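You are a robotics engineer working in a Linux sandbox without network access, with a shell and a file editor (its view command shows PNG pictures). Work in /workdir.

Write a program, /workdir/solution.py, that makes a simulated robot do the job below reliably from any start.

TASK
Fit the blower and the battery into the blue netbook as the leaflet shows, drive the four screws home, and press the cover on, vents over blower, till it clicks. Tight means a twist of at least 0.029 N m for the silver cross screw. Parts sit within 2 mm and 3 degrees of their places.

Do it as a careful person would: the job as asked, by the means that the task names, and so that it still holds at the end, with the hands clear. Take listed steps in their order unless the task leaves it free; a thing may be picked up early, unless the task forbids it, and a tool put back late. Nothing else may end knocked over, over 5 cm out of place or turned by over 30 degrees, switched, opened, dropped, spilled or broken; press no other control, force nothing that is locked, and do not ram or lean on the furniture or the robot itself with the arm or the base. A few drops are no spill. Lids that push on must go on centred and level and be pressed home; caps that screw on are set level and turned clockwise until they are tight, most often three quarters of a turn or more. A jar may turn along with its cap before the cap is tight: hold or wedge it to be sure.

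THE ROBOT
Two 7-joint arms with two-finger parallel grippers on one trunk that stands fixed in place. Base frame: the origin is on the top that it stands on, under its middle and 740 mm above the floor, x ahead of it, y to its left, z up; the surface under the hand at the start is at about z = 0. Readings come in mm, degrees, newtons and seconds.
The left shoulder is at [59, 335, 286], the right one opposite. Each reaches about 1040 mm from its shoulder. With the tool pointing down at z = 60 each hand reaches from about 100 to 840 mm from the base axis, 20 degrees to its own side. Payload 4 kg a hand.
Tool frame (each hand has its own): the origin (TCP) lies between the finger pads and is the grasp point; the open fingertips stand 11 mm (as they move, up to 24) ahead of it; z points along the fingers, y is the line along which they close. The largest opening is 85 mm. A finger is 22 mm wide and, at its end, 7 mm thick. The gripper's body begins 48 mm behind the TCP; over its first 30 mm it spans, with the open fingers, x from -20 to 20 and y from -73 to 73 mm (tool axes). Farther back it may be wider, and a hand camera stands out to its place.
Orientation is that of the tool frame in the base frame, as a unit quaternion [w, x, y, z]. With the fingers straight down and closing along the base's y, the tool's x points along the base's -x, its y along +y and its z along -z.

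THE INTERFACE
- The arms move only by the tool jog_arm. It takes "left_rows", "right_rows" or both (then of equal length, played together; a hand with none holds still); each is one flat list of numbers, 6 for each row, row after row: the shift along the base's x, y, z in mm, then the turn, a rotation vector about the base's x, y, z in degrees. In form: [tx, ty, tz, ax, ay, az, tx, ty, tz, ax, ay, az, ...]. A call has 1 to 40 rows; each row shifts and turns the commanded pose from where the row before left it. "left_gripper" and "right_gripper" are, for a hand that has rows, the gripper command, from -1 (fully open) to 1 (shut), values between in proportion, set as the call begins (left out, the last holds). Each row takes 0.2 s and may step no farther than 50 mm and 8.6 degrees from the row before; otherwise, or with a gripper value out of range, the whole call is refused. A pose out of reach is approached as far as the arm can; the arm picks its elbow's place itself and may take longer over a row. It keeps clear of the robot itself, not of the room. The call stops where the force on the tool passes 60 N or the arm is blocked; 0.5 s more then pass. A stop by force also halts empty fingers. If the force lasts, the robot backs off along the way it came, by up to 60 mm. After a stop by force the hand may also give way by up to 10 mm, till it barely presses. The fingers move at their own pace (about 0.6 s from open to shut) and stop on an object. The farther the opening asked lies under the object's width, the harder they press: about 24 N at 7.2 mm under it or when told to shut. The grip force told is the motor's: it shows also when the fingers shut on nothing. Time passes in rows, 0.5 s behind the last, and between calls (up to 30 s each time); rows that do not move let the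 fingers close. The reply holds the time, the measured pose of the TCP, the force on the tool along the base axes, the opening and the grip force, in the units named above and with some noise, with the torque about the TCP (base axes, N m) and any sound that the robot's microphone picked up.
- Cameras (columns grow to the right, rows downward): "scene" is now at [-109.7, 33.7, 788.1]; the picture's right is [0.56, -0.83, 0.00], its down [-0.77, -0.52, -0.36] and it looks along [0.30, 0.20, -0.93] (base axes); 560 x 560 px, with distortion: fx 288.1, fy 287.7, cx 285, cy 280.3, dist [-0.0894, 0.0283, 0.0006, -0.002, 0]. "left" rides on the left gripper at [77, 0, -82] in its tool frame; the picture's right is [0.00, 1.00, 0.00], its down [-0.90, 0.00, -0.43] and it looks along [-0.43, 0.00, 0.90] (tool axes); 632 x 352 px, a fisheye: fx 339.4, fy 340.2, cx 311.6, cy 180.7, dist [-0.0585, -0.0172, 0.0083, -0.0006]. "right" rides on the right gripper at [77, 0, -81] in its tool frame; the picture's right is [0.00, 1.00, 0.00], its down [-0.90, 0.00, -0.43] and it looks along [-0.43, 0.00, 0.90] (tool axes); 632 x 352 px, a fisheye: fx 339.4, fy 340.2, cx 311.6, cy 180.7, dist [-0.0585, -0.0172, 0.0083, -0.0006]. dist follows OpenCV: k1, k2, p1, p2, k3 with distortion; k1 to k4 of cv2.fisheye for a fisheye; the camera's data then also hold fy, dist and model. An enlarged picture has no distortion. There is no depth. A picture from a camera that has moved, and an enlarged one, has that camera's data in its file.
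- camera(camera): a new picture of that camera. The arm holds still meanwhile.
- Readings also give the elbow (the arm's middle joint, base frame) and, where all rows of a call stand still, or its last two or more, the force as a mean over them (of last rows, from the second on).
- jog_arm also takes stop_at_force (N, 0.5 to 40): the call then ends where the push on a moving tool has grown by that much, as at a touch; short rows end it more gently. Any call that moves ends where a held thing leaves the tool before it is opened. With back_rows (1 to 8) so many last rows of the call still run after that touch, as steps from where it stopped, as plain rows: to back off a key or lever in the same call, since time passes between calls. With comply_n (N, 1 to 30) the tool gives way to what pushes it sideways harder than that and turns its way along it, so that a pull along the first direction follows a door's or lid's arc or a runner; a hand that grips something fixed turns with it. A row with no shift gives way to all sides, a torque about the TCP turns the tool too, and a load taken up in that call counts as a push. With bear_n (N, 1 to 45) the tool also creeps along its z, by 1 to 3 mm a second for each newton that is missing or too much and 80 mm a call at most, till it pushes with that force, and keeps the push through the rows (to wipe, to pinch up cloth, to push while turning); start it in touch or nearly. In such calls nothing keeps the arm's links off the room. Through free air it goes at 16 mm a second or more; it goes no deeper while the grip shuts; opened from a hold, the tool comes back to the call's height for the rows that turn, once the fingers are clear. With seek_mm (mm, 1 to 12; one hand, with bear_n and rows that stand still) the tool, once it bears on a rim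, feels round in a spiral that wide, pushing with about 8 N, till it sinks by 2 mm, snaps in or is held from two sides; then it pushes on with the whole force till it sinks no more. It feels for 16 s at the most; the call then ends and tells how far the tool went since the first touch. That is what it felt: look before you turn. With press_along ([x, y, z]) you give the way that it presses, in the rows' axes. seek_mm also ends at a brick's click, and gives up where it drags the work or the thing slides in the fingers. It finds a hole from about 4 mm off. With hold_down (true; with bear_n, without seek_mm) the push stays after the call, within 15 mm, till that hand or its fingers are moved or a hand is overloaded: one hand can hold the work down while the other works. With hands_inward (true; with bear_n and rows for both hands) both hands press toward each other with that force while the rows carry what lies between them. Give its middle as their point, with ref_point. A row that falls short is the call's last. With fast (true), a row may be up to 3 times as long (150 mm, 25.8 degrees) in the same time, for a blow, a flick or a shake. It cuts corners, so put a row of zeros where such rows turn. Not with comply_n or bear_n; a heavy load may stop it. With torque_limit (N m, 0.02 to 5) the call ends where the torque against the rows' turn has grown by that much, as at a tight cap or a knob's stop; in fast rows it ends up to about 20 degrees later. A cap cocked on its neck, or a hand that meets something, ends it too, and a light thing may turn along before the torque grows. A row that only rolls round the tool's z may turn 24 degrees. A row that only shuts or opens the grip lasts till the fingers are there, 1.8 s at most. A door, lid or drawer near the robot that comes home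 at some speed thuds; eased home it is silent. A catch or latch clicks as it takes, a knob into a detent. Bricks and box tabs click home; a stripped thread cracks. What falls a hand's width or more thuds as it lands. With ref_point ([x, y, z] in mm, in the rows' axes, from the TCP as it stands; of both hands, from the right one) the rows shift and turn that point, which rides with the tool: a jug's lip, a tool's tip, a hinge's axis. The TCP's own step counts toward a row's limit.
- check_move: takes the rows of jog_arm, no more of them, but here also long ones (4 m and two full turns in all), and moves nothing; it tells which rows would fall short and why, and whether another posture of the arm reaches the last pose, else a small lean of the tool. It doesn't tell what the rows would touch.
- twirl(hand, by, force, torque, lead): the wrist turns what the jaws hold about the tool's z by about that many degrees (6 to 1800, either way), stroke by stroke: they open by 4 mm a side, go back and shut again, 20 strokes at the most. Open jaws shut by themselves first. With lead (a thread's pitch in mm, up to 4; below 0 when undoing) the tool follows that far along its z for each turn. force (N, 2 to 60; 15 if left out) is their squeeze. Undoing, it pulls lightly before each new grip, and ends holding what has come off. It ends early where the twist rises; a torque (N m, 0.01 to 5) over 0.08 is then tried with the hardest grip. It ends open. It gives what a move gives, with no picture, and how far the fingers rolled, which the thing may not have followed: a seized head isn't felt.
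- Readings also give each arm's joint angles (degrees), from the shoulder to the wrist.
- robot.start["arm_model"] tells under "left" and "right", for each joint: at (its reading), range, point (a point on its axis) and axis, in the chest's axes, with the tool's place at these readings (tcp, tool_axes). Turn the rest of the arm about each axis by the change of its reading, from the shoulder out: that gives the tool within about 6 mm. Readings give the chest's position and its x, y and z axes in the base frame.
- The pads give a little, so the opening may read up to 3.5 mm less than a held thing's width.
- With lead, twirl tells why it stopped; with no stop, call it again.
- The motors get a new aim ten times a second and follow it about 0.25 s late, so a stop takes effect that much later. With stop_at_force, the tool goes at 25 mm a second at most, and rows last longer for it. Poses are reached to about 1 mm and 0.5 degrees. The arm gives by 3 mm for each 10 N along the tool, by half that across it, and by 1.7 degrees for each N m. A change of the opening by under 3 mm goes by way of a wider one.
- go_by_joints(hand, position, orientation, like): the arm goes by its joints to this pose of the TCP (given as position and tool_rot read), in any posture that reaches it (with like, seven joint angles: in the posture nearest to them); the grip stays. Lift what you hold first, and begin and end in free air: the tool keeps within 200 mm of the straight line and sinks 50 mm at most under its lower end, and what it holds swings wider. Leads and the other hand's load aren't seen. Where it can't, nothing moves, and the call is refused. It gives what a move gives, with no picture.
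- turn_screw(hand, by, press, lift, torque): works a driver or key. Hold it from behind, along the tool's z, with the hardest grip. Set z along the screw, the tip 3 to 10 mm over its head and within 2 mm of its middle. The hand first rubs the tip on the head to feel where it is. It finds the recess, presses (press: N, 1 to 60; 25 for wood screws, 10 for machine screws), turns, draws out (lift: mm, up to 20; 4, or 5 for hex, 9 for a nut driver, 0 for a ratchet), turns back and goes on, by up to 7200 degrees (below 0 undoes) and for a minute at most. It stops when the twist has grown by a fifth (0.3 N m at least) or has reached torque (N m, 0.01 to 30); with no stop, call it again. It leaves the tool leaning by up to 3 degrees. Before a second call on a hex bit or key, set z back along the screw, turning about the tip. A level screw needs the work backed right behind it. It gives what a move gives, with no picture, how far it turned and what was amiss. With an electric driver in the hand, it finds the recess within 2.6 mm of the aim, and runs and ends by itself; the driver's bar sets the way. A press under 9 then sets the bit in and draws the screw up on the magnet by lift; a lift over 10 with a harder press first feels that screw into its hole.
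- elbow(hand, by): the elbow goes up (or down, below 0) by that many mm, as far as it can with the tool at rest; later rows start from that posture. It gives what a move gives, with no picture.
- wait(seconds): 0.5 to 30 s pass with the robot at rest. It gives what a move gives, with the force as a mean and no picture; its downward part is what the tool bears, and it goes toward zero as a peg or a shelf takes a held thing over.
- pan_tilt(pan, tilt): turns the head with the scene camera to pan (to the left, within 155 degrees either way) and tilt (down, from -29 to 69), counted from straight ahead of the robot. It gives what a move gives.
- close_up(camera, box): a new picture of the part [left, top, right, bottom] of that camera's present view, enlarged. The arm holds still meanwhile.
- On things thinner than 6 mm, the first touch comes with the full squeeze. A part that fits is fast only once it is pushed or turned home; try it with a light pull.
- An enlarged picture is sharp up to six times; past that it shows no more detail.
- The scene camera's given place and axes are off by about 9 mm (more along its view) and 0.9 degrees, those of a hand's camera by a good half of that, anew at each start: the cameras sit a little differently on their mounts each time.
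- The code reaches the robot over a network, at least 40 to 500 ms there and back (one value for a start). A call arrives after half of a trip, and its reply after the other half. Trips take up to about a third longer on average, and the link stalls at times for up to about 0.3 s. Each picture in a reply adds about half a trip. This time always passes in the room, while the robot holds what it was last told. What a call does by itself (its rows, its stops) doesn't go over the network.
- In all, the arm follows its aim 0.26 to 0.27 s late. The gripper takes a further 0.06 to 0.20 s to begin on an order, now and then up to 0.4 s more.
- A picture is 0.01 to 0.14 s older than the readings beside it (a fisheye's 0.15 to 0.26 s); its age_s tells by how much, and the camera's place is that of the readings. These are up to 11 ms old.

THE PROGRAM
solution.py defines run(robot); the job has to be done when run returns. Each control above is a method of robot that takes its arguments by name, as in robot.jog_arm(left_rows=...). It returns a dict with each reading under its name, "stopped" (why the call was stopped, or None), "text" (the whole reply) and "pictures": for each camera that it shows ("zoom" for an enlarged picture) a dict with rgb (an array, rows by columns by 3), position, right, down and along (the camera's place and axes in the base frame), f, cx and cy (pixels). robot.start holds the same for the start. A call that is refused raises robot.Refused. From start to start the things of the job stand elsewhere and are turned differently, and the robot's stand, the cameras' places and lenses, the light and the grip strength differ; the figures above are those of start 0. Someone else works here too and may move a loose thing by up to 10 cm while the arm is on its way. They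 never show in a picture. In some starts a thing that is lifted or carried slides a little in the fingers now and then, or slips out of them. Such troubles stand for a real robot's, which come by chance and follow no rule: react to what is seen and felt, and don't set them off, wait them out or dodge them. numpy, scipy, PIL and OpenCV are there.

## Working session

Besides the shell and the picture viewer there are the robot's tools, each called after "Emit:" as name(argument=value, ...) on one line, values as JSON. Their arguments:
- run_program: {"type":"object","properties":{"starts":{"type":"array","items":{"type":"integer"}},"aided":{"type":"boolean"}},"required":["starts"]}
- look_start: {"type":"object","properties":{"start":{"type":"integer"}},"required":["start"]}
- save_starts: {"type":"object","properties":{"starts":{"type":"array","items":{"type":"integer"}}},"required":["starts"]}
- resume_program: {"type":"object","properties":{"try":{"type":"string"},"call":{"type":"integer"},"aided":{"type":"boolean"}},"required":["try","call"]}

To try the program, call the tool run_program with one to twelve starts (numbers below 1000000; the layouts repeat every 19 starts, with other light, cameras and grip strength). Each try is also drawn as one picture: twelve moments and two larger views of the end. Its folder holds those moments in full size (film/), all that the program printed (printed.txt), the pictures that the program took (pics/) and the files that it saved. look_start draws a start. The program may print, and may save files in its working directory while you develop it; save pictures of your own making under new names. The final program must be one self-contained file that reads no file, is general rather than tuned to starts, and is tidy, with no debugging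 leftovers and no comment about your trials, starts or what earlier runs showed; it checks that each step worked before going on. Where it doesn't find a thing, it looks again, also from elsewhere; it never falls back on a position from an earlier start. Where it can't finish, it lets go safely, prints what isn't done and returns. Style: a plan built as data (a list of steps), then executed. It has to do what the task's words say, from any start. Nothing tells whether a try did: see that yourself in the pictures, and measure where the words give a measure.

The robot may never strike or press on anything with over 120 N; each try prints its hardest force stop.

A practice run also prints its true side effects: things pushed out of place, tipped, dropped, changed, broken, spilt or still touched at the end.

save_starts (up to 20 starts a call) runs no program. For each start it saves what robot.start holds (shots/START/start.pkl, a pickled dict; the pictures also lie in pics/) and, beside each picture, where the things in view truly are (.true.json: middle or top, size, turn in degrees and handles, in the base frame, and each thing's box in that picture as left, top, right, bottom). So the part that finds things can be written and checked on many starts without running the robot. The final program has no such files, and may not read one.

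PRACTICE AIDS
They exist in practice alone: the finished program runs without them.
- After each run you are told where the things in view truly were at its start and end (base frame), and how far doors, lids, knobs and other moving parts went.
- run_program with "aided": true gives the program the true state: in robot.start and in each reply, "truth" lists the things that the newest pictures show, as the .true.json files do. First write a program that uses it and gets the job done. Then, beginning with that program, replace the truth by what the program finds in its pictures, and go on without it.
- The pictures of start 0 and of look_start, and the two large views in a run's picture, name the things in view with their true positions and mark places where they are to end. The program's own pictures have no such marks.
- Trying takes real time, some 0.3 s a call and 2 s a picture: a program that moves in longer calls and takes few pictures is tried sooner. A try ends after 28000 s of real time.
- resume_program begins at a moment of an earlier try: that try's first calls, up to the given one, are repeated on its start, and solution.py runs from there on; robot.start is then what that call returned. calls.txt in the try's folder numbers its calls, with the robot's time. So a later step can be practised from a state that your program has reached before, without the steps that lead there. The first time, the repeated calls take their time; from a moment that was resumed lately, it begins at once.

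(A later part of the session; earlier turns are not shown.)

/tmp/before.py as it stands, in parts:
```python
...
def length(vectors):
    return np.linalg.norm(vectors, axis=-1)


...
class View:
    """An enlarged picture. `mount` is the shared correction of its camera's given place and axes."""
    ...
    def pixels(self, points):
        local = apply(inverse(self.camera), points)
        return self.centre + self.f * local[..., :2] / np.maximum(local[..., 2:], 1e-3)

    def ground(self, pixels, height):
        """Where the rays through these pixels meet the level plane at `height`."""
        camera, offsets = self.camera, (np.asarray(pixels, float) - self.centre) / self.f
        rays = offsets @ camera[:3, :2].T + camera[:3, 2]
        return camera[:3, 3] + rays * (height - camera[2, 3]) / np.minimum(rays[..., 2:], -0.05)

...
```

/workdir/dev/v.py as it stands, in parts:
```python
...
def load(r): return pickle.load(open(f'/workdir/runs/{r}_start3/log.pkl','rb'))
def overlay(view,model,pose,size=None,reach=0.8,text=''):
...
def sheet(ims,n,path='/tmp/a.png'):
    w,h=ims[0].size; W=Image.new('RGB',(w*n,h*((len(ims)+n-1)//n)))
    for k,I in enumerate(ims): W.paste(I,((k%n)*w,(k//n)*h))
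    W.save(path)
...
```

```bash
cd /workdir; cp solution.py /tmp/solution_060.py; rm -rf /tmp/src_060; cp -r src /tmp/src_060; ls runs/060_start159 runs/060_start159/pics | head -20; ls runs/060_start159/pics | wc -l; head -c 1500 runs/060_start159/calls.txt; for s in 150 151 152 153 154 155 156 157 158 159 160 161; do echo $s $(grep -c "left the tool" runs/060_start$s/calls.txt) $(grep -c "thud" runs/060_start$s/calls.txt); done
```

```text
runs/060_start159:
calls.txt
film
film.png
pics
printed.txt
solution.py

runs/060_start159/pics:
000_left.json
000_left.png
000_right.json
000_right.png
000_scene.json
000_scene.png
010_scene.json
010_scene.png
011_zoom.json
011_zoom.png
012_zoom.json
988
1 1.4 s go_by_joints
2 2.9 s go_by_joints
3 5.7 s go_by_joints
4 7.8 s go_by_joints
5 9.9 s go_by_joints
6 11.8 s go_by_joints
7 13.4 s pan_tilt
8 13.6 s camera
9 13.8 s close_up
10 14.0 s close_up
11 14.3 s close_up
12 14.5 s close_up
13 14.7 s close_up
14 15.0 s close_up
15 15.2 s close_up
16 15.4 s close_up
17 15.7 s close_up
18 15.9 s close_up
19 16.1 s close_up
20 16.4 s close_up
21 16.6 s close_up
22 16.8 s close_up
23 17.1 s close_up
24 19.7 s go_by_joints
25 21.8 s go_by_joints
26 22.9 s wait
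27 23.0 s close_up
28 23.3 s close_up
29 23.5 s close_up
30 25.7 s go_by_joints
31 27.8 s go_by_joints
32 30.7 s go_by_joints
33 33.0 s go_by_joints
34 35.1 s go_by_joints
35 36.2 s wait
36 36.4 s close_up
37 36.6 s close_up
38 36.9 s close_up
39 40.0 s go_by_joints
40 42.8 s go_by_joints
41 47.6 s go_by_joints
42 50.3 s go_by_joints
43 51.5 s wait
44 51.6 s close_up
45 52.5 s close_up
46 57.3 s go_by_joints
47 58.4 s wait
48 58.6 s close_up
49 62.0 s go_by_joints
50 65.2 s go_by_joints
51 66.4 s wait
52 66.5 s close_up
53 67.7 s go_by_joints
54 70.8 s go_by_joints
55 73.8 s go_by_joints
56 75.2 s go_by_joints
57 76.3 s wait
58 76.5 s close_up
59 104.8 s go_by_joints
60 108.4 s go_by_joints
61 111.9 s go_by_joints
62 114.2 s go_by_joints
63 116.5 s go_by_joints
64 118.7 s go_by_joints
65 119.9 s wait
66 120.0 s close_up
67 120.8 s close_up
68 125.8 s go_by_joints
69 127.0 s wait
70 127.1 s close_up
71 132.4 s go_by_joints
72 133.6 s wait
73 133.7 s close_up
74 137.5 s go_by_joint150 0 0
151 0 0
152 0 0
153 0 0
154 0 0
155 0 0
156 0 0
157 0 0
158 0 0
159 0 0
160 0 0
161 0 0
```

```bash
cd /workdir; sed -n 130,260p src/h_bench.py; sed -n 308,400p src/h_bench.py
```

```text
            seen = [fit.pose if fit else self.netbook.pose for fit in fits]
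            fit = measure(NETBOOK, views, self.netbook.pose, 6, (10, 10, 1, 0, 0, 5), mount=hand.mount, seen=seen)
            if fit.score > 0.7:
                hand.calibrated = True
                return self.note(self.netbook, fit.pose)
            hand.mount[:] = 0
        raise Trouble(f"the {hand.side} camera's pictures of the netbook don't agree")

    def calibrate_head(self):
        """Correct the head camera so that it sees the netbook where a hand has measured it."""
        views = [view for view in self.overview if view.mount is self.head.mount]
        seen = search(NETBOOK, views, self.netbook.middle[:2] - 40, self.netbook.middle[:2] + 40, 0)
        if seen:
            self.head.mount[:3] += (self.netbook.pose - seen.pose)[:3, 3] @ self.head.carrier[:3, :3]
            measure(NETBOOK, views, self.netbook.pose, 6, np.zeros(6), mount=self.head.mount)

    # -- seeing the whole table

    def survey(self):
        """Pictures of the whole table: from the head, and from each hand where its arm hides the table.

        Each survey is taken from a little elsewhere than the last.
        """
        pan, slant = self.viewpoints.pop(0)
        self.park()
        self.head.face(pan, 69)
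        views = [self.head.look((330, y, 0), 400) for y in (0, -620, 620)]
        self.overview = balanced(views + [self.head.look((x, y, 0), 150)
                                          for y in range(-560, 841, 280) for x in (85, 365)])
        if "walls" not in self.room:
            self.room.update(surroundings(self.overview, []))
        left_wall = self.room["walls"][1].corners()[:, 1].min()
        for side, y in (("left", np.clip(left_wall - 330, 300, 620)), ("right", -460)):
            hand = self.hands[side]
            hand.face((170, y, 0), 450, slant, yaws=(-15, 0, 15, 165, 180, 195))
            self.overview += balanced(hand.look((130, y + dy, 0), radius)
                                      for dy, radius in ((0, 330), (-150, 160), (130, 160)))
            hand.park()

    def find_things(self):
        """Find the loose things and all obstacles in the survey's pictures."""
        for thing in self.things:
            if (thing.seat is None and thing.shape is not DRIVER_STANDS
                    and (thing.pose is None or thing.name in self.room)):
                fit = self.seek(thing, self.overview, WORK_LOW, WORK_HIGH, thing.base)
                if fit and (thing.pose is None or apart(fit.pose, thing.pose) > 8):
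                    self.note(thing, flat(*fit.pose[:2, 3], thing.base, yaw_of(fit.pose)))
        self.room.update(surroundings(self.overview, self.known_boxes()))
        for view in self.overview:
            if any(hand.calibrated and view.mount is hand.mount for hand in self.hands.values()):
                self.terrain.carve(view)
        for right, left in itertools.pairwise(np.linspace(WORK_LOW[1], WORK_HIGH[1], 5)):
            self.note_specks(self.overview, (WORK_LOW[0], right), (WORK_HIGH[0], left))

    def look_round(self):
        for hand in self.hands.values():
            with contextlib.suppress(Trouble):
                hand.lift(70)
        self.survey()
        fit = search(NETBOOK, self.overview, WORK_LOW, WORK_HIGH, 0)
        if fit is None:
            raise Trouble("the netbook is not in sight")
        self.note(self.netbook, fit.pose)
        self.use(self.hands["right"])
        self.calibrate_head()
        self.find_things()
        for thing in self.things:
            if thing.pose is None:
                self.locate(self.foot if thing is self.driver else thing)
        self.looked = True

    # -- seeing one thing

    def seek(self, thing, views, low, high, base):
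        if thing is self.driver:
            under_handle = apply(thing.pose, rect(0, 50, -3, 3) @ np.eye(2, 3))
            return fallen_driver(views, low, high, self.relief(under_handle, [thing]).max())
        return search(thing.model, views, low, high, base)

    def spot(self, thing, views, margin):
        """Note the thing's pose if the views show it within `margin` of where it was, be it higher or lower."""
        middle, fits = thing.pose[:2, 3], []
        for base in [thing.pose[2, 3]] + [0, 10, 20] * (thing.name in SEATS):
            if not any(fit.score > 0.75 for fit in fits):
                fits += filter(None, [self.seek(thing, views, middle - margin, middle + margin, base)])
        if fits:
            self.note(thing, max(fits, key=lambda fit: fit.score).pose, thing.seat)
        return bool(fits)

    def hide_parts(self, view):
        """Mark where the view shows things that lie in the netbook."""
        for part in (self.blower, self.battery):
            if part.name in self.room and self.netbook.body.distance(part.pose[:3, 3]) < 0:
                view.hide(part.body.corners())
        return view

    def track_netbook(self, view):
        """Refine the netbook's pose from a picture of a part of it. False if it isn't where it was."""
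        fit = measure(NETBOOK, [self.hide_parts(view)], self.netbook.pose, 2, (0.7, 0.7, 0, 0, 0, 0.2))
        if fit.score > 0.6:
            self.note(self.netbook, fit.pose)
        return fit.score > 0.6

    def view_of(self, thing, margin, slant=0):
        """A picture from above of the thing and of `margin` round it."""
        radius = thing.model.radius + margin
        least, slant = (260, slant + 20) if thing is self.foot else (170, slant)
        self.face(thing.middle, np.clip(2 * radius - 50, least, 430), slant)
        view = self.hand.look(thing.middle, radius)
        self.terrain.carve(view)
        return view

    def locate(self, thing):
        """Measure the thing from close by, looking farther afield if need be. Gives the picture.

        With something in the hand the arm stays low, and takes no survey.
        """
        for last_try, slant in ((False, 0), (False, 0), (False, 12), (True, -12)):
            if thing.pose is not None:
                before, view = thing.pose, self.view_of(thing, 25, slant)
                if self.spot(thing, [view], 25):
                    if apart(before, thing.pose) < 20:
                        return view
                    continue
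                margin = 240 if thing is self.driver else 130
                if self.spot(thing, [self.view_of(thing, margin, slant)], margin):
                    continue
            if self.viewpoints and not (last_try or len(self.hand.load)):
                self.survey()
                self.find_things()
        raise Unseen(f"the {thing.name} is not in sight")
                if self.may_be_screw(pose) and all(apart(pose, screw.pose) > 18 for screw in self.screws):
                    self.note_screw(SCREW_STANDS, pose)

    def resting(self, view, pose, level):
        """Where a screw rests that shows at this pose, with its top `level` over that."""
        pixel, bases = view.pixels(apply(pose, (0, 0, level))), np.arange(0, 30, 0.2)
        tops = np.array([view.ground(pixel, base + level) for base in bases])
        best = np.argmin(10 * np.abs(self.relief(tops, self.screws) - bases) + np.abs(bases - pose[2, 3]))
        return flat(*tops[best, :2], bases[best], yaw_of(pose))

    def screws_in(self, view, place, radius):
        """The shapes and poses of the loose screws that the view shows within `radius` of a place."""
        heads = screw_heads([view], place, radius, place[2], 3 + radius // 4)
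        seen = [(SCREW_LIES, pose) for pose in lying_screws(view, place, radius, place[2])]
        seen += [(SCREW_STANDS, head.pose) for head in heads if is_screw(head)]
        seen += [(SCREW_ON_ITS_HEAD, head_down_screw(view, head)) for head in heads]
        found = []
        for shape, pose in seen:
            if pose is not None:
                pose = self.resting(view, pose, shape.model.level)
                if self.may_be_screw(pose) and all(apart(pose, other) > 6 for _, other in found):
                    found.append((shape, pose))
        return found

    def locate_screw(self, screw):
        """Measure a screw from close by, however it rests. Gives the picture."""
        for slant in (0, 15, -10):
            before, view = screw.pose, self.view_of(screw, 18, slant)
            seen = self.screws_in(view, screw.pose[:3, 3], 16)
            if seen:
                screw.shape, pose = min(seen, key=lambda entry: apart(entry[1], screw.pose))
                screw.sure = True
                self.note(screw, pose)
                if slant or abs(pose - before)[2, 3] < 4:
                    return view
        self.dismiss(screw)
        self.suspect(screw.pose, screw.sure)
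        raise Trouble("a screw is not where it was")

    def scan(self, x, y):
        """Look for screws on a stretch of bare table, from a slant, which shows their shanks."""
        self.face(np.array([x, y, 0]), 330, 30)
        views = balanced(self.hand.look((x + dx, y + dy, 0), 85) for dx, dy in corners((-65, 65), (-65, 65)))
        self.note_specks(views, (x - 150, y - 150), (x + 150, y + 150))

    def comb(self, x, y):
        """Look for screws from close by, whatever they lie on."""
        around = corners(*[np.arange(-30, 31, 10)] * 2, (0,)) + (x, y, 0)
        place = np.array([x, y, np.median(self.relief(around, self.screws))])
        self.face(place, 170)
        for shape, pose in self.screws_in(self.hand.look(place, 45), place, 42):
            self.note_screw(shape, pose)

    def suspect(self, pose, sure=True):
        """A screw is missing, perhaps near this pose. If it surely was there, that is the first place to search."""
        middle, *tiles = sorted(corners(*[(-TILE, 0, TILE)] * 2) + pose[:2, 3],
                                key=lambda tile: length(tile - pose[:2, 3]))
        leads = [(self.comb, middle), (self.scan, middle), *[(self.comb, tile) for tile in tiles]]
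        self.leads = leads + self.leads if sure else self.leads + leads[1:2]

    def plan_search(self):
        """Leads for the whole table, for the netbook and for the surroundings of each other thing."""
        self.no_screws, middle = [], self.netbook.middle[:2]
        shift = np.random.default_rng(next(self.numbers)).uniform(-20, 20, 2)
        stretches = sorted(corners((90, 330), middle[1] + np.arange(-700, 300, 240)) + shift,
                           key=lambda spot: length(spot - (100, middle[1] - 280)))
        tiles = [apply(self.netbook.pose, corners(np.arange(-2.5, 3) * TILE, np.arange(-1.5, 2) * TILE, (0,))),
                 *[apply(thing.pose, corners(*[(-TILE / 2, TILE / 2)] * 2, (0,))) for thing in (self.foot, self.cover)],
                 apply(self.battery.home, corners(np.arange(-1.5, 2) * TILE, (-TILE / 2, TILE / 2), (0,)))]
        self.leads = [(self.scan, spot) for spot in stretches]
        self.leads += [(self.comb, tile[:2] + shift) for tile in np.vstack(tiles)]

    def leads_followed(self):
        return not self.leads or len(self.screws) + len(self.heights) >= len(HOLES)

    def follow_leads(self):
        while not self.leads_followed():
            look, (x, y) = self.leads.pop(0)
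            with contextlib.suppress(OutOfReach):
                look(x, y)
```

View /workdir/runs/060_start159/film.png

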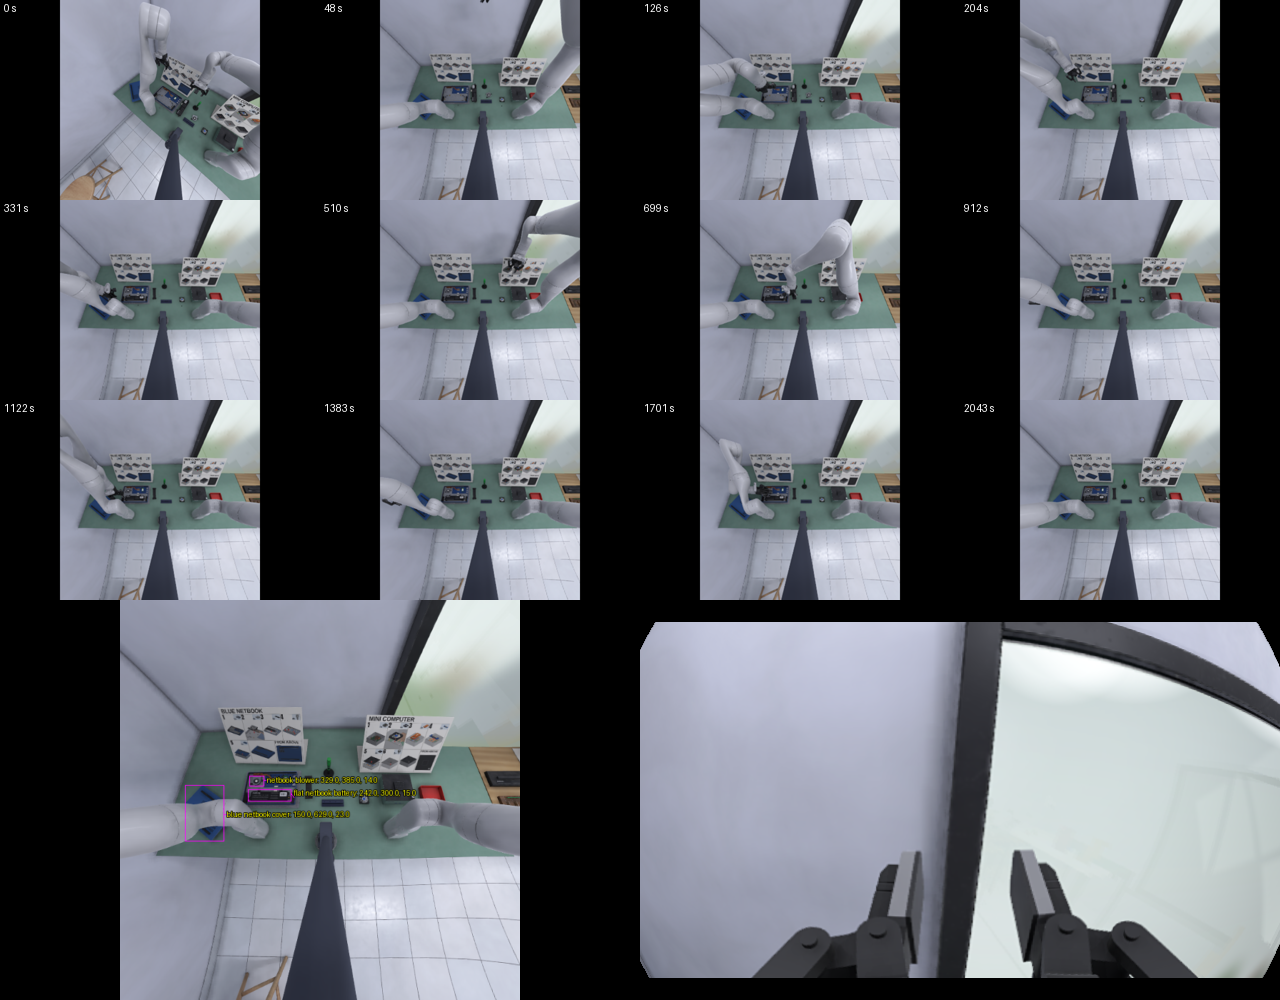

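```bash
cd /workdir; cat runs/060_start159/pics/012_zoom.json | head -c 700; echo; cat > dev/t16.py <<'E'
from v import *
import json
D='/workdir/runs/060_start159/pics/'
def view(p):
    j=json.load(open(p[:-4]+'.json')); j['rgb']=np.array(Image.open(p).convert('RGB'))
    c=np.eye(4); c[:3,3]=j['position']; v=View(j,c,np.zeros(6)); v.j=j; return v
if __name__=='__main__':
  rows=[]
  for p in sorted(glob.glob(D+'*_zoom.json'),key=lambda p:int(os.path.basename(p).split('_')[0])):
    j=json.load(open(p)); j['rgb']=np.zeros((4,4,3)); c=np.eye(4); c[:3,3]=j['position']; v=View(j,c,np.zeros(6))
    g=v.ground(v.centre,3); n=int(os.path.basename(p).split('_')[0]); px=v.pixels(np.array([113,322,3.]))
    inside=np.all((px>0)&(px<2*v.centre))
    tilt=np.degrees(np.arccos(-j['along'][2]))
    if length(g[:2]-(130,300))<60 or inside and v.f>700: print(n,np.round(g[:2]).astype(int),'cam',np.round(j['position']).astype(int),'f',round(v.f),'tilt',round(tilt),'*' if inside else '')
E
cd dev; python3 t16.py | head -120
```

```text
{"position": [-99.6, 0.1, 788.0], "right": [0.0024, -1.0, 0.0], "down": [-0.9323, -0.0023, -0.3616], "along": [0.3616, 0.0009, -0.9323], "f": 467.3, "cx": -54.0, "cy": 341.3, "age_s": 0.128}
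21 [205   1] cam [-100    0  788] f 1298 tilt 21 *
23 [205   1] cam [-100    0  788] f 1243 tilt 21 *
24 [205   1] cam [-100    0  788] f 1015 tilt 21 *
25 [205   1] cam [-100    0  788] f 1199 tilt 21 *
31 [173 488] cam [170 486 450] f 744 tilt 0 *
177 [178 265] cam [163 274 179] f 1847 tilt 5 
184 [125 296] cam [235 232  90] f 1987 tilt 56 *
216 [157 255] cam [157 256 182] f 1981 tilt 0 
220 [156 254] cam [161 271 182] f 1987 tilt 6 
337 [156 257] cam [ 74 111 285] f 968 tilt 31 *
338 [156 257] cam [ 74 111 285] f 1186 tilt 31 
339 [156 257] cam [ 74 111 285] f 1086 tilt 31 *
340 [156 257] cam [ 74 111 285] f 1318 tilt 31 
386 [-41 374] cam [280 287 329] f 1170 tilt 46 *
387 [-41 374] cam [280 287 329] f 1161 tilt 46 *
394 [249 423] cam [453 220 286] f 1048 tilt 46 *
410 [ 275 -277] cam [ 419 -526  286] f 1026 tilt 45 *
411 [ 275 -277] cam [ 419 -526  286] f 1132 tilt 45 *
628 [ 76 427] cam [151 150 286] f 1313 tilt 45 *
629 [ 76 427] cam [151 150 286] f 978 tilt 45 *
630 [ 76 427] cam [151 150 286] f 1180 tilt 45 *
667 [ 77 432] cam [152 708 286] f 1306 tilt 45 *
668 [ 77 431] cam [152 708 286] f 953 tilt 45 *
673 [316 431] cam [392 708 285] f 1306 tilt 45 *
674 [316 431] cam [392 708 285] f 956 tilt 45 *
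788 [225 362] cam [141 505 285] f 1147 tilt 30 *
789 [225 362] cam [141 505 285] f 948 tilt 30 *
807 [160 297] cam [159 298 170] f 1106 tilt 1 
971 [305 334] cam [448 417 286] f 948 tilt 30 *
975 [276 151] cam [479 356 286] f 1007 tilt 46 *
1005 [ 13 248] cam [215 449 286] f 1362 tilt 45 *
1006 [ 13 248] cam [215 449 286] f 1014 tilt 45 *
1008 [ 13 248] cam [215 449 286] f 1005 tilt 45 *
1037 [ 37 468] cam [181 716 286] f 1352 tilt 45 *
1038 [ 37 468] cam [181 716 286] f 957 tilt 45 *
1043 [277 468] cam [421 715 286] f 1342 tilt 45 *
1044 [277 468] cam [421 715 286] f 949 tilt 45 *
1046 [277 468] cam [421 715 286] f 993 tilt 45 *
1128 [213 314] cam [170 475 286] f 1194 tilt 30 *
1129 [213 314] cam [170 475 286] f 944 tilt 30 *
1135 [149 315] cam [175 289 217] f 1466 tilt 10 *
1138 [115 323] cam [157 297 289] f 2001 tilt 10 *
1155 [147 249] cam [147 251 170] f 1100 tilt 1 
1198 [248 214] cam [165 356 285] f 942 tilt 30 *
1506 [206 385] cam [351 466 286] f 948 tilt 30 *
1510 [143 175] cam [391 318 286] f 1097 tilt 45 *
1512 [143 175] cam [391 318 286] f 991 tilt 45 *
1516 [252 198] cam [456 400 285] f 1008 tilt 45 *
1521 [181 281] cam [385 483 286] f 1351 tilt 45 *
1522 [181 281] cam [385 483 286] f 1008 tilt 45 *
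1523 [181 281] cam [385 483 286] f 1003 tilt 45 
1524 [181 281] cam [385 483 286] f 1005 tilt 45 *
1528 [156 152] cam [360 353 285] f 1008 tilt 45 *
1534 [221 363] cam [340 480 286] f 1116 tilt 31 *
1536 [221 363] cam [340 480 286] f 954 tilt 31 *
1542 [224 416] cam [343 533 285] f 954 tilt 31 *
```

```bash
cd /workdir; sed -n 1,95p src/d_finding.py; awk '{print $4}' runs/060_start159/calls.txt | uniq -c | awk '{n+=$1; printf "%s%s ", ($2=="jog_arm"?"J" $1 "@" n:""), ""}' | tr -s ' ' | cut -c1-2500
```

```text
# ---------------------------------------------------------------- finding screws

Sighting = namedtuple("Sighting", "pose ring cross")
PITCH = 0.7


def fourfold(image, centre, scale):
    """How much of the pattern round this pixel, or round one close by, repeats with each quarter turn."""
    rings = np.multiply.outer(np.arange(1.2, 2.2, 0.15), np.exp(2j * np.pi * np.arange(48) / 48))
    rings = np.add.outer(corners(*[np.linspace(-0.6, 0.6, 7)] * 2) @ (1, 1j), rings).reshape(-1, 48) / scale
    samples = cv2.remap(image, np.float32(centre[0] + rings.real), np.float32(centre[1] + rings.imag), cv2.INTER_LINEAR)
    power = (np.abs(np.fft.rfft(samples.reshape(49, -1, 48)) / 48) ** 2).mean(1)
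    return np.max(power[:, 4::4].sum(1) / (power[:, 2:].sum(1) + 0.012 ** 2))


def screw_heads(views, middle, radius, base, count=1):
    """Where a round head with a cross in it shows, for screws that stand at the height `base`."""
    scale = 0.1 if radius < 20 else 0.22
    chart = Chart(views, middle[:2] - radius - 4, middle[:2] + radius + 4, base + SCREW.level, scale)
    if not chart.seen.any():
        return []
    image = cv2.GaussianBlur(shades(chart.rgb), (0, 0), max(0.7, 0.16 / scale)) * np.float32((1, 2, 4))
    slopes = (cv2.Sobel(image, -1, 1, 0) + 1j * cv2.Sobel(image, -1, 0, 1)) / (8 * scale)
    power = (np.abs(slopes) ** 2).sum(-1) + 0.05 ** 2
    weight, direction = power ** 0.25, (slopes ** 2).sum(-1) / power
    steps = np.arange(-int(4.5 / scale), int(4.5 / scale) + 1) * scale
    offsets = steps + 1j * steps[:, None]

    def gather(values, kernel):
        return cv2.filter2D(values.astype(np.float32), -1, kernel.astype(np.float32))

    rim, outward = np.exp(-((np.abs(offsets) - 3.1) / 0.5) ** 2), np.exp(2j * np.angle(offsets))
    ring = (gather(weight * direction.real, rim * outward.real)
            + gather(weight * direction.imag, rim * outward.imag)) / gather(weight, rim)
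    ring *= cv2.erode(chart.seen.astype(np.uint8), np.ones((int(5 / scale),) * 2), borderValue=0)
    brass = gather(image[..., 1] < -1, np.abs(offsets) < 2.4) * scale ** 2 > 1.5
    return [Sighting(flat(*chart.place((column, row)), base), value,
                     0 if brass[row, column] else fourfold(image[..., 0], (column, row), scale))
            for column, row, value in peaks(ring, 5 / scale, count, 0.45)]


def is_screw(head):
    return head.cross > 0.25 and (head.ring > 0.77 or head.cross > 0.75)


def screw_shows(view, pose):
    """Does a screw stand at this pose? From a slant it is its shank that stands out."""
    heads = screw_heads([view], pose[:3, 3], 4, pose[2, 3])
    shank, beside = (shades(view.sample(apply(pose, points)[None])[0][0]) for points in
                     (corners(range(-2, 3), range(-2, 3), (3,)), np.c_[disc(0, 0, 8), np.full(25, 3)]))
    return bool(heads and heads[0].ring > 0.6) or np.mean(length(shank - np.median(beside, 0)) > 0.2) > 0.2


def brightness(view, pose, points, rows):
    """The logarithm of the brightness at these points, which are in the axes of `pose`, as so many rows."""
    return np.log(view.sample(apply(pose, points).reshape(rows, -1, 3))[0].mean(-1) + 10)


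def threads(view, middle, radius):
    """Poses at which stripes of the thread's pitch show along x, on a patch no wider than a shank."""
    scale, found = 0.15, []
    steps, along = np.arange(-radius - 4, radius + 4, scale), np.arange(-17, 18)[None] * scale
    grid, window = np.stack(np.broadcast_arrays(steps, steps[:, None], 0), -1), np.cos(along * np.pi / 5.6)
    for yaw in range(0, 180, 15):
        colours, clear = view.sample(apply(flat(*middle, yaw), grid))
        fine = np.log(colours.mean(-1) + 10)
        fine -= cv2.GaussianBlur(fine, (17, 1), 0.4 / scale)
        waves = [sum(cv2.filter2D(fine, -1, window * wave(2 * np.pi * along / (PITCH * share))) ** 2
                     for wave in (np.sin, np.cos))
                 for share in (0.88, 0.96, 1.04)]
        purity = (np.max([cv2.blur(power, (1, 13)) for power in waves], 0) * 2 / along.size
                  / (cv2.blur(cv2.filter2D(fine ** 2, -1, window ** 2), (1, 13)) + 0.003))
        beside = np.roll(purity, int(4 / scale), 0) + np.roll(purity, -int(4 / scale), 0)
        found += [(value, flat(*middle, yaw) @ flat(steps[column], steps[row]))
                  for column, row, value in peaks((purity - beside / 2) * clear, 4 / scale, 5, 0.24)]
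    best = []
    for _, pose in sorted(found, key=lambda entry: -entry[0]):
        if sum(apart(pose, other) < 4 for other in best) < 3:
            best.append(pose)
    return best[:20]


def lying_screws(view, middle, radius, base):
    """Where a thread shows with a screw's outline round it and a smooth head beside it, as level poses."""
    fits = []
    for shank, way in itertools.product(threads(view, (*middle[:2], base + 4), radius), (0, 180)):
        fit = measure(LYING_SCREW, [view], shank @ flat(yaw=way) @ flat(2.3, 0, -4), 1.6, (1, 1, 0, 0, 0, 8))
        head = brightness(view, fit.pose, corners(np.linspace(1.8, 3.2, 8), np.linspace(-2.6, 2.6, 9), (5,)), 8)
        body = brightness(view, fit.pose, corners(np.linspace(-4.5, 0, 30), np.linspace(-1.3, 1.3, 9), (4,)), 30)
        if fit.score > 0.6 and head.std(0).mean() < 0.12 and head.mean() > body.mean() + 0.05:
            fits.append((fit.score - 2 * head.std(0).mean(), fit.pose))
    return [pose for _, pose in sorted(fits, key=lambda entry: -entry[0])]

 J1@83 J1@87 J2@90 J1@102 J2@105 J1@107 J1@119 J1@123 J2@127 J2@136 J1@138 J1@150 J1@156 J2@159 J1@167 J2@173 J1@192 J1@197 J1@201 J2@206 J1@215 J2@221 J1@232 J1@236 J2@239 J1@253 J2@259 J1@278 J1@289 J1@519 J1@542 J1@670 J4@676 J1@687 J1@690 J3@695 J1@703 J4@709 J1@711 J2@714 J1@727 J1@780 J1@791 J1@817 J1@1014 J1@1041 J1@1044 J3@1049 J1@1061 J1@1118 J1@1132 J1@1175 J1@1189 J1@1209 J4@1215 J1@1227 J4@1233 J1@1245 J4@1253 J1@1266 J1@1301 J1@1315 J1@1326 
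```

```bash
cd /workdir/dev; cat > t17.py <<'E'
from t16 import *
ims=[]
for n in (177,184,216,337,386,628,788,807,1005,1128,1135,1138):
    v=view(D+f'{n:03d}_zoom.png'); I=overlay(v,None,None,400,text=str(n)); d=ImageDraw.Draw(I)
    for p,c in (((113,322,3),(255,0,0)),((138,288,6),(0,0,255))):
        x,y=v.pixels(np.array(p,float))*400/v.rgb.shape[1]; d.ellipse([x-18,y-18,x+18,y+18],outline=c)
    ims.append(I)
sheet(ims,4)
E
python3 t17.py; ls ../runs/060_start159/pics | grep png | sort -n | awk -F_ '$1>=1120 && $1<=1200' | tr '\n' ' '
```

```text
1124_zoom.png 1128_zoom.png 1129_zoom.png 1130_zoom.png 1131_zoom.png 1135_zoom.png 1138_zoom.png 1142_zoom.png 1147_zoom.png 1150_zoom.png 1155_zoom.png 1159_zoom.png 1162_zoom.png 1165_zoom.png 1168_zoom.png 1171_zoom.png 1174_zoom.png 1177_zoom.png 1182_zoom.png 1185_zoom.png 1188_zoom.png 1191_zoom.png 1197_zoom.png 1198_zoom.png 1199_zoom.png 1200_zoom.png 
```

View /tmp/a.png

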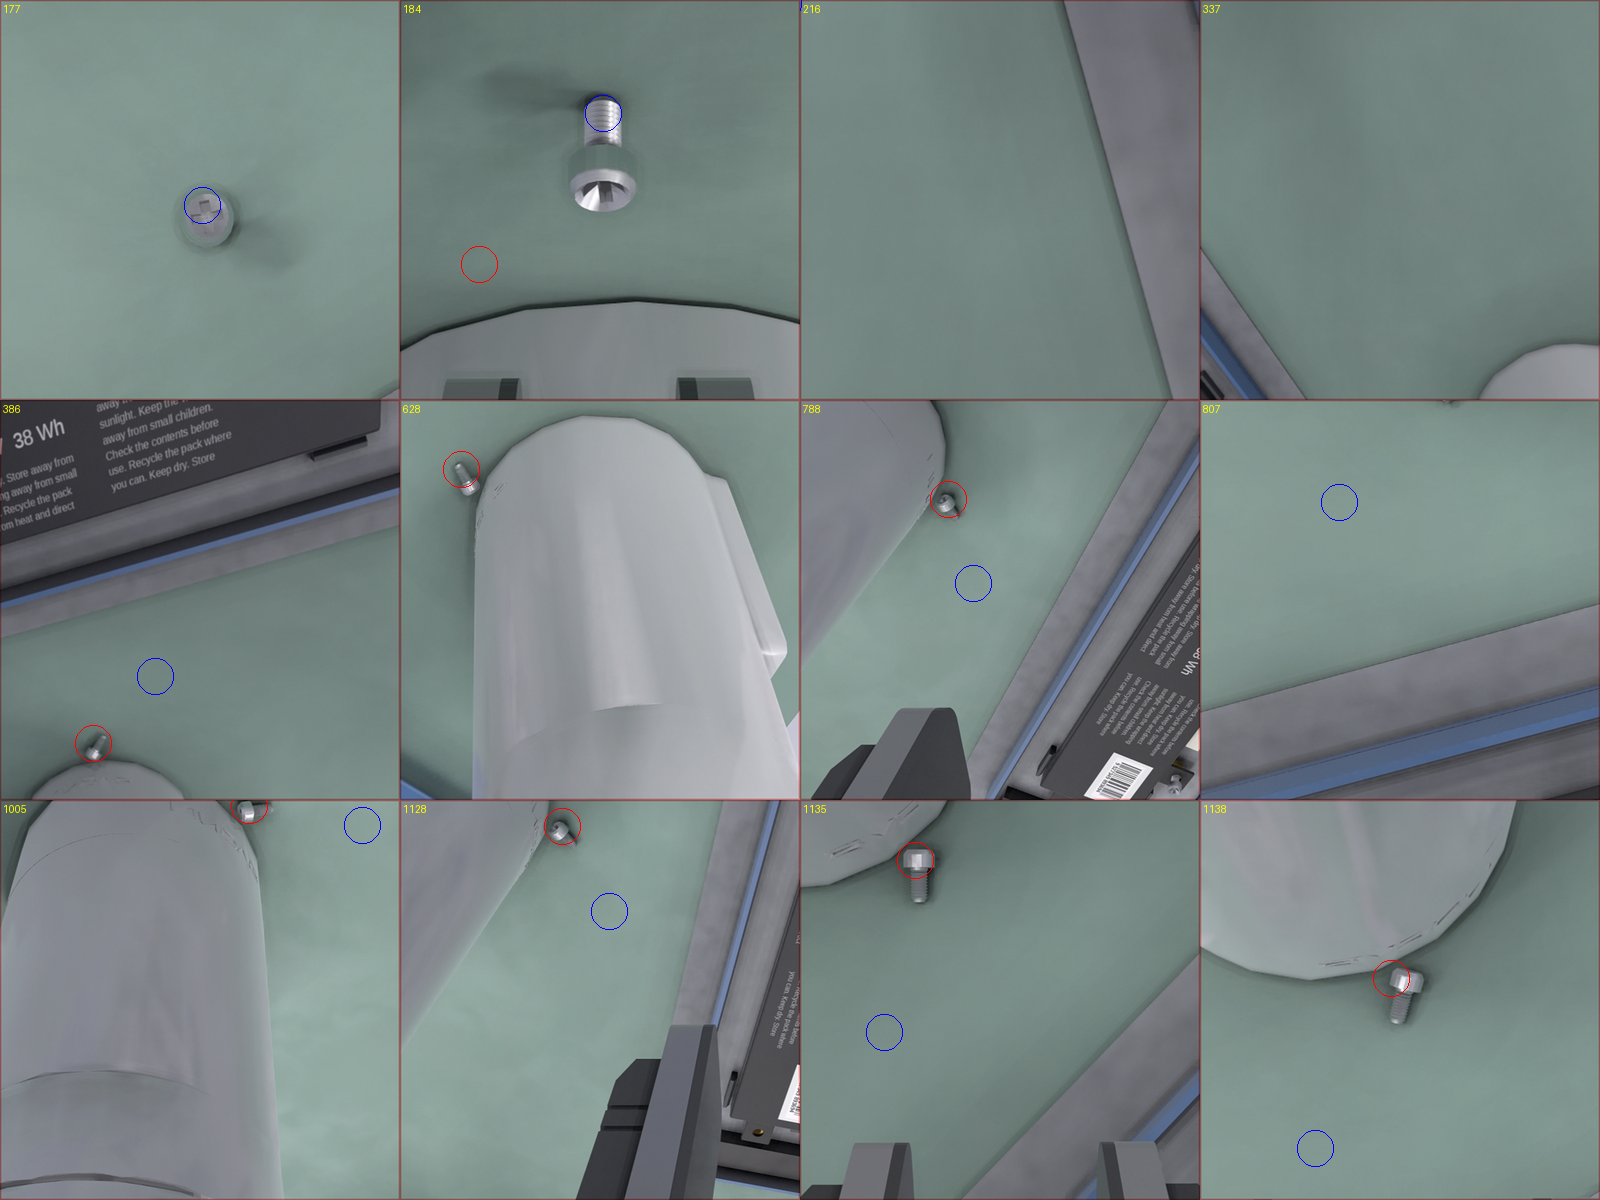

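```bash
cd /workdir; cmp solution.py /tmp/solution_060.py && echo same; wc -l solution.py; ls; ls -d */ | tail; ls runs 2>/dev/null | tail -5
```

```text
same
2821 solution.py
__pycache__
build.sh
dev
mont.py
pics
runs
shots
solution.py
src
start0
tools_show.py
__pycache__/
dev/
pics/
runs/
shots/
src/
start0/
060_start157
060_start158
060_start159
060_start160
060_start161
```

```bash
cd /workdir; ls runs/060_start159 runs/060_start159/film | head -40; cat runs/060_start159/printed.txt | tail -30; for s in 150 151 152 153 154 155 156 157 158 160 161; do echo "== $s"; tail -n 8 runs/060_start$s/printed.txt; done
```

```text
runs/060_start159:
calls.txt
film
film.png
pics
printed.txt
solution.py

runs/060_start159/film:
00_0s.png
01_48s.png
02_126s.png
03_204s.png
04_331s.png
05_510s.png
06_699s.png
07_912s.png
08_1122s.png
09_1383s.png
10_1701s.png
11_2043s.png
Stopped (stand stray screws on the table: a screw is not where it was). Not done: find the screws; stand a screw in hole 4; drive the screw in hole 1 home; drive the screw in hole 2 home; drive the screw in hole 3 home; drive the screw in hole 4 home; lay the cover on; press the cover till it clicks.
== 150
All steps are done.
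== 151
All steps are done.
== 152
All steps are done.
== 153
All steps are done.
== 154
All steps are done.
== 155
All steps are done.
== 156
All steps are done.
== 157
All steps are done.
== 158
All steps are done.
== 160
All steps are done.
== 161
All steps are done.
```

```bash
cd /workdir; wc -l src/*; cat src/k_plan.py
```

```text
    97 src/a_geometry.py
   196 src/b_models.py
   247 src/c_vision.py
   300 src/d_finding.py
   121 src/e_arms.py
   373 src/f_motion.py
   185 src/g_things.py
   387 src/h_bench.py
   450 src/i_handling.py
   407 src/j_fitting.py
    58 src/k_plan.py
  2821 total


# ---------------------------------------------------------------- the plan

# The first step that isn't done is always the next one, so a mishap leads back to the steps that mend it.
Step = namedtuple("Step", "words done action tries")


def make_plan(fitter):
    def fitted(part):
        return lambda: part.seat is not None

    holes = range(len(HOLES))
    return [
        Step("raise the hand clear and empty it", lambda: not fitter.trouble, fitter.recover, 100),
        Step("look at the table", lambda: fitter.looked, fitter.look_round, 3),
        Step("pick up the fallen screwdriver", lambda: not fitter.driver_fallen(), fitter.retrieve_driver, 20),
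        Step("look for a missing screw", fitter.leads_followed, fitter.follow_leads, 30),
        Step("stand stray screws on the table", lambda: not fitter.strays(), fitter.stand_stray, 45),
        Step("bring the netbook within reach", lambda: fitter.reachable, fitter.make_reachable, 3),
        Step("fit the blower", fitted(fitter.blower), partial(fitter.fit_part, fitter.blower), 10),
        Step("fit the battery", fitted(fitter.battery), partial(fitter.fit_part, fitter.battery), 10),
        Step("find the screws", lambda: fitter.screws or len(fitter.heights) == len(holes), fitter.plan_search, 3),
        *[Step(f"stand a screw in hole {index + 1}", partial(contains, fitter.heights, index),
               partial(fitter.set_screw, index), 12) for index in holes],
        *[Step(f"drive the screw in hole {index + 1} home", partial(contains, fitter.tight, index),
               partial(fitter.drive_screw, index), 16) for index in holes],
        Step("put the screwdriver back", lambda: fitter.driver_stowed, fitter.stow_driver, 5),
        Step("lay the cover on", fitted(fitter.cover), fitter.lay_cover, 8),
        Step("press the cover till it clicks", lambda: fitter.pressed and fitter.clicked(), fitter.press_cover, 4),
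        Step("take the hands away", fitter.parked, fitter.park, 4)]


def execute(plan, fitter):
    """Work till every step is done, or till trying leads nowhere. Gives what has last gone wrong in that case."""
    runs, failures_in_a_row, last = Counter(), 0, "a step had no effect"
    while step := next((step for step in plan if not step.done()), None):
        runs[step.words] += 1
        if runs[step.words] > step.tries or failures_in_a_row > 5:
            return last
        try:
            step.action()
            failures_in_a_row = 0
        except Exception as trouble:
            fitter.trouble = last = f"{step.words}: {trouble}"
            failures_in_a_row += 1
    return None


def run(robot):
    fitter = Fitter(robot)
    plan = make_plan(fitter)
    trouble = execute(plan, fitter)
    if trouble is None:
        print("All steps are done.")
        return
    fitter.give_up()
    print(f"Stopped ({trouble}). Not done: " + "; ".join(step.words for step in plan if not step.done()) + ".")
```

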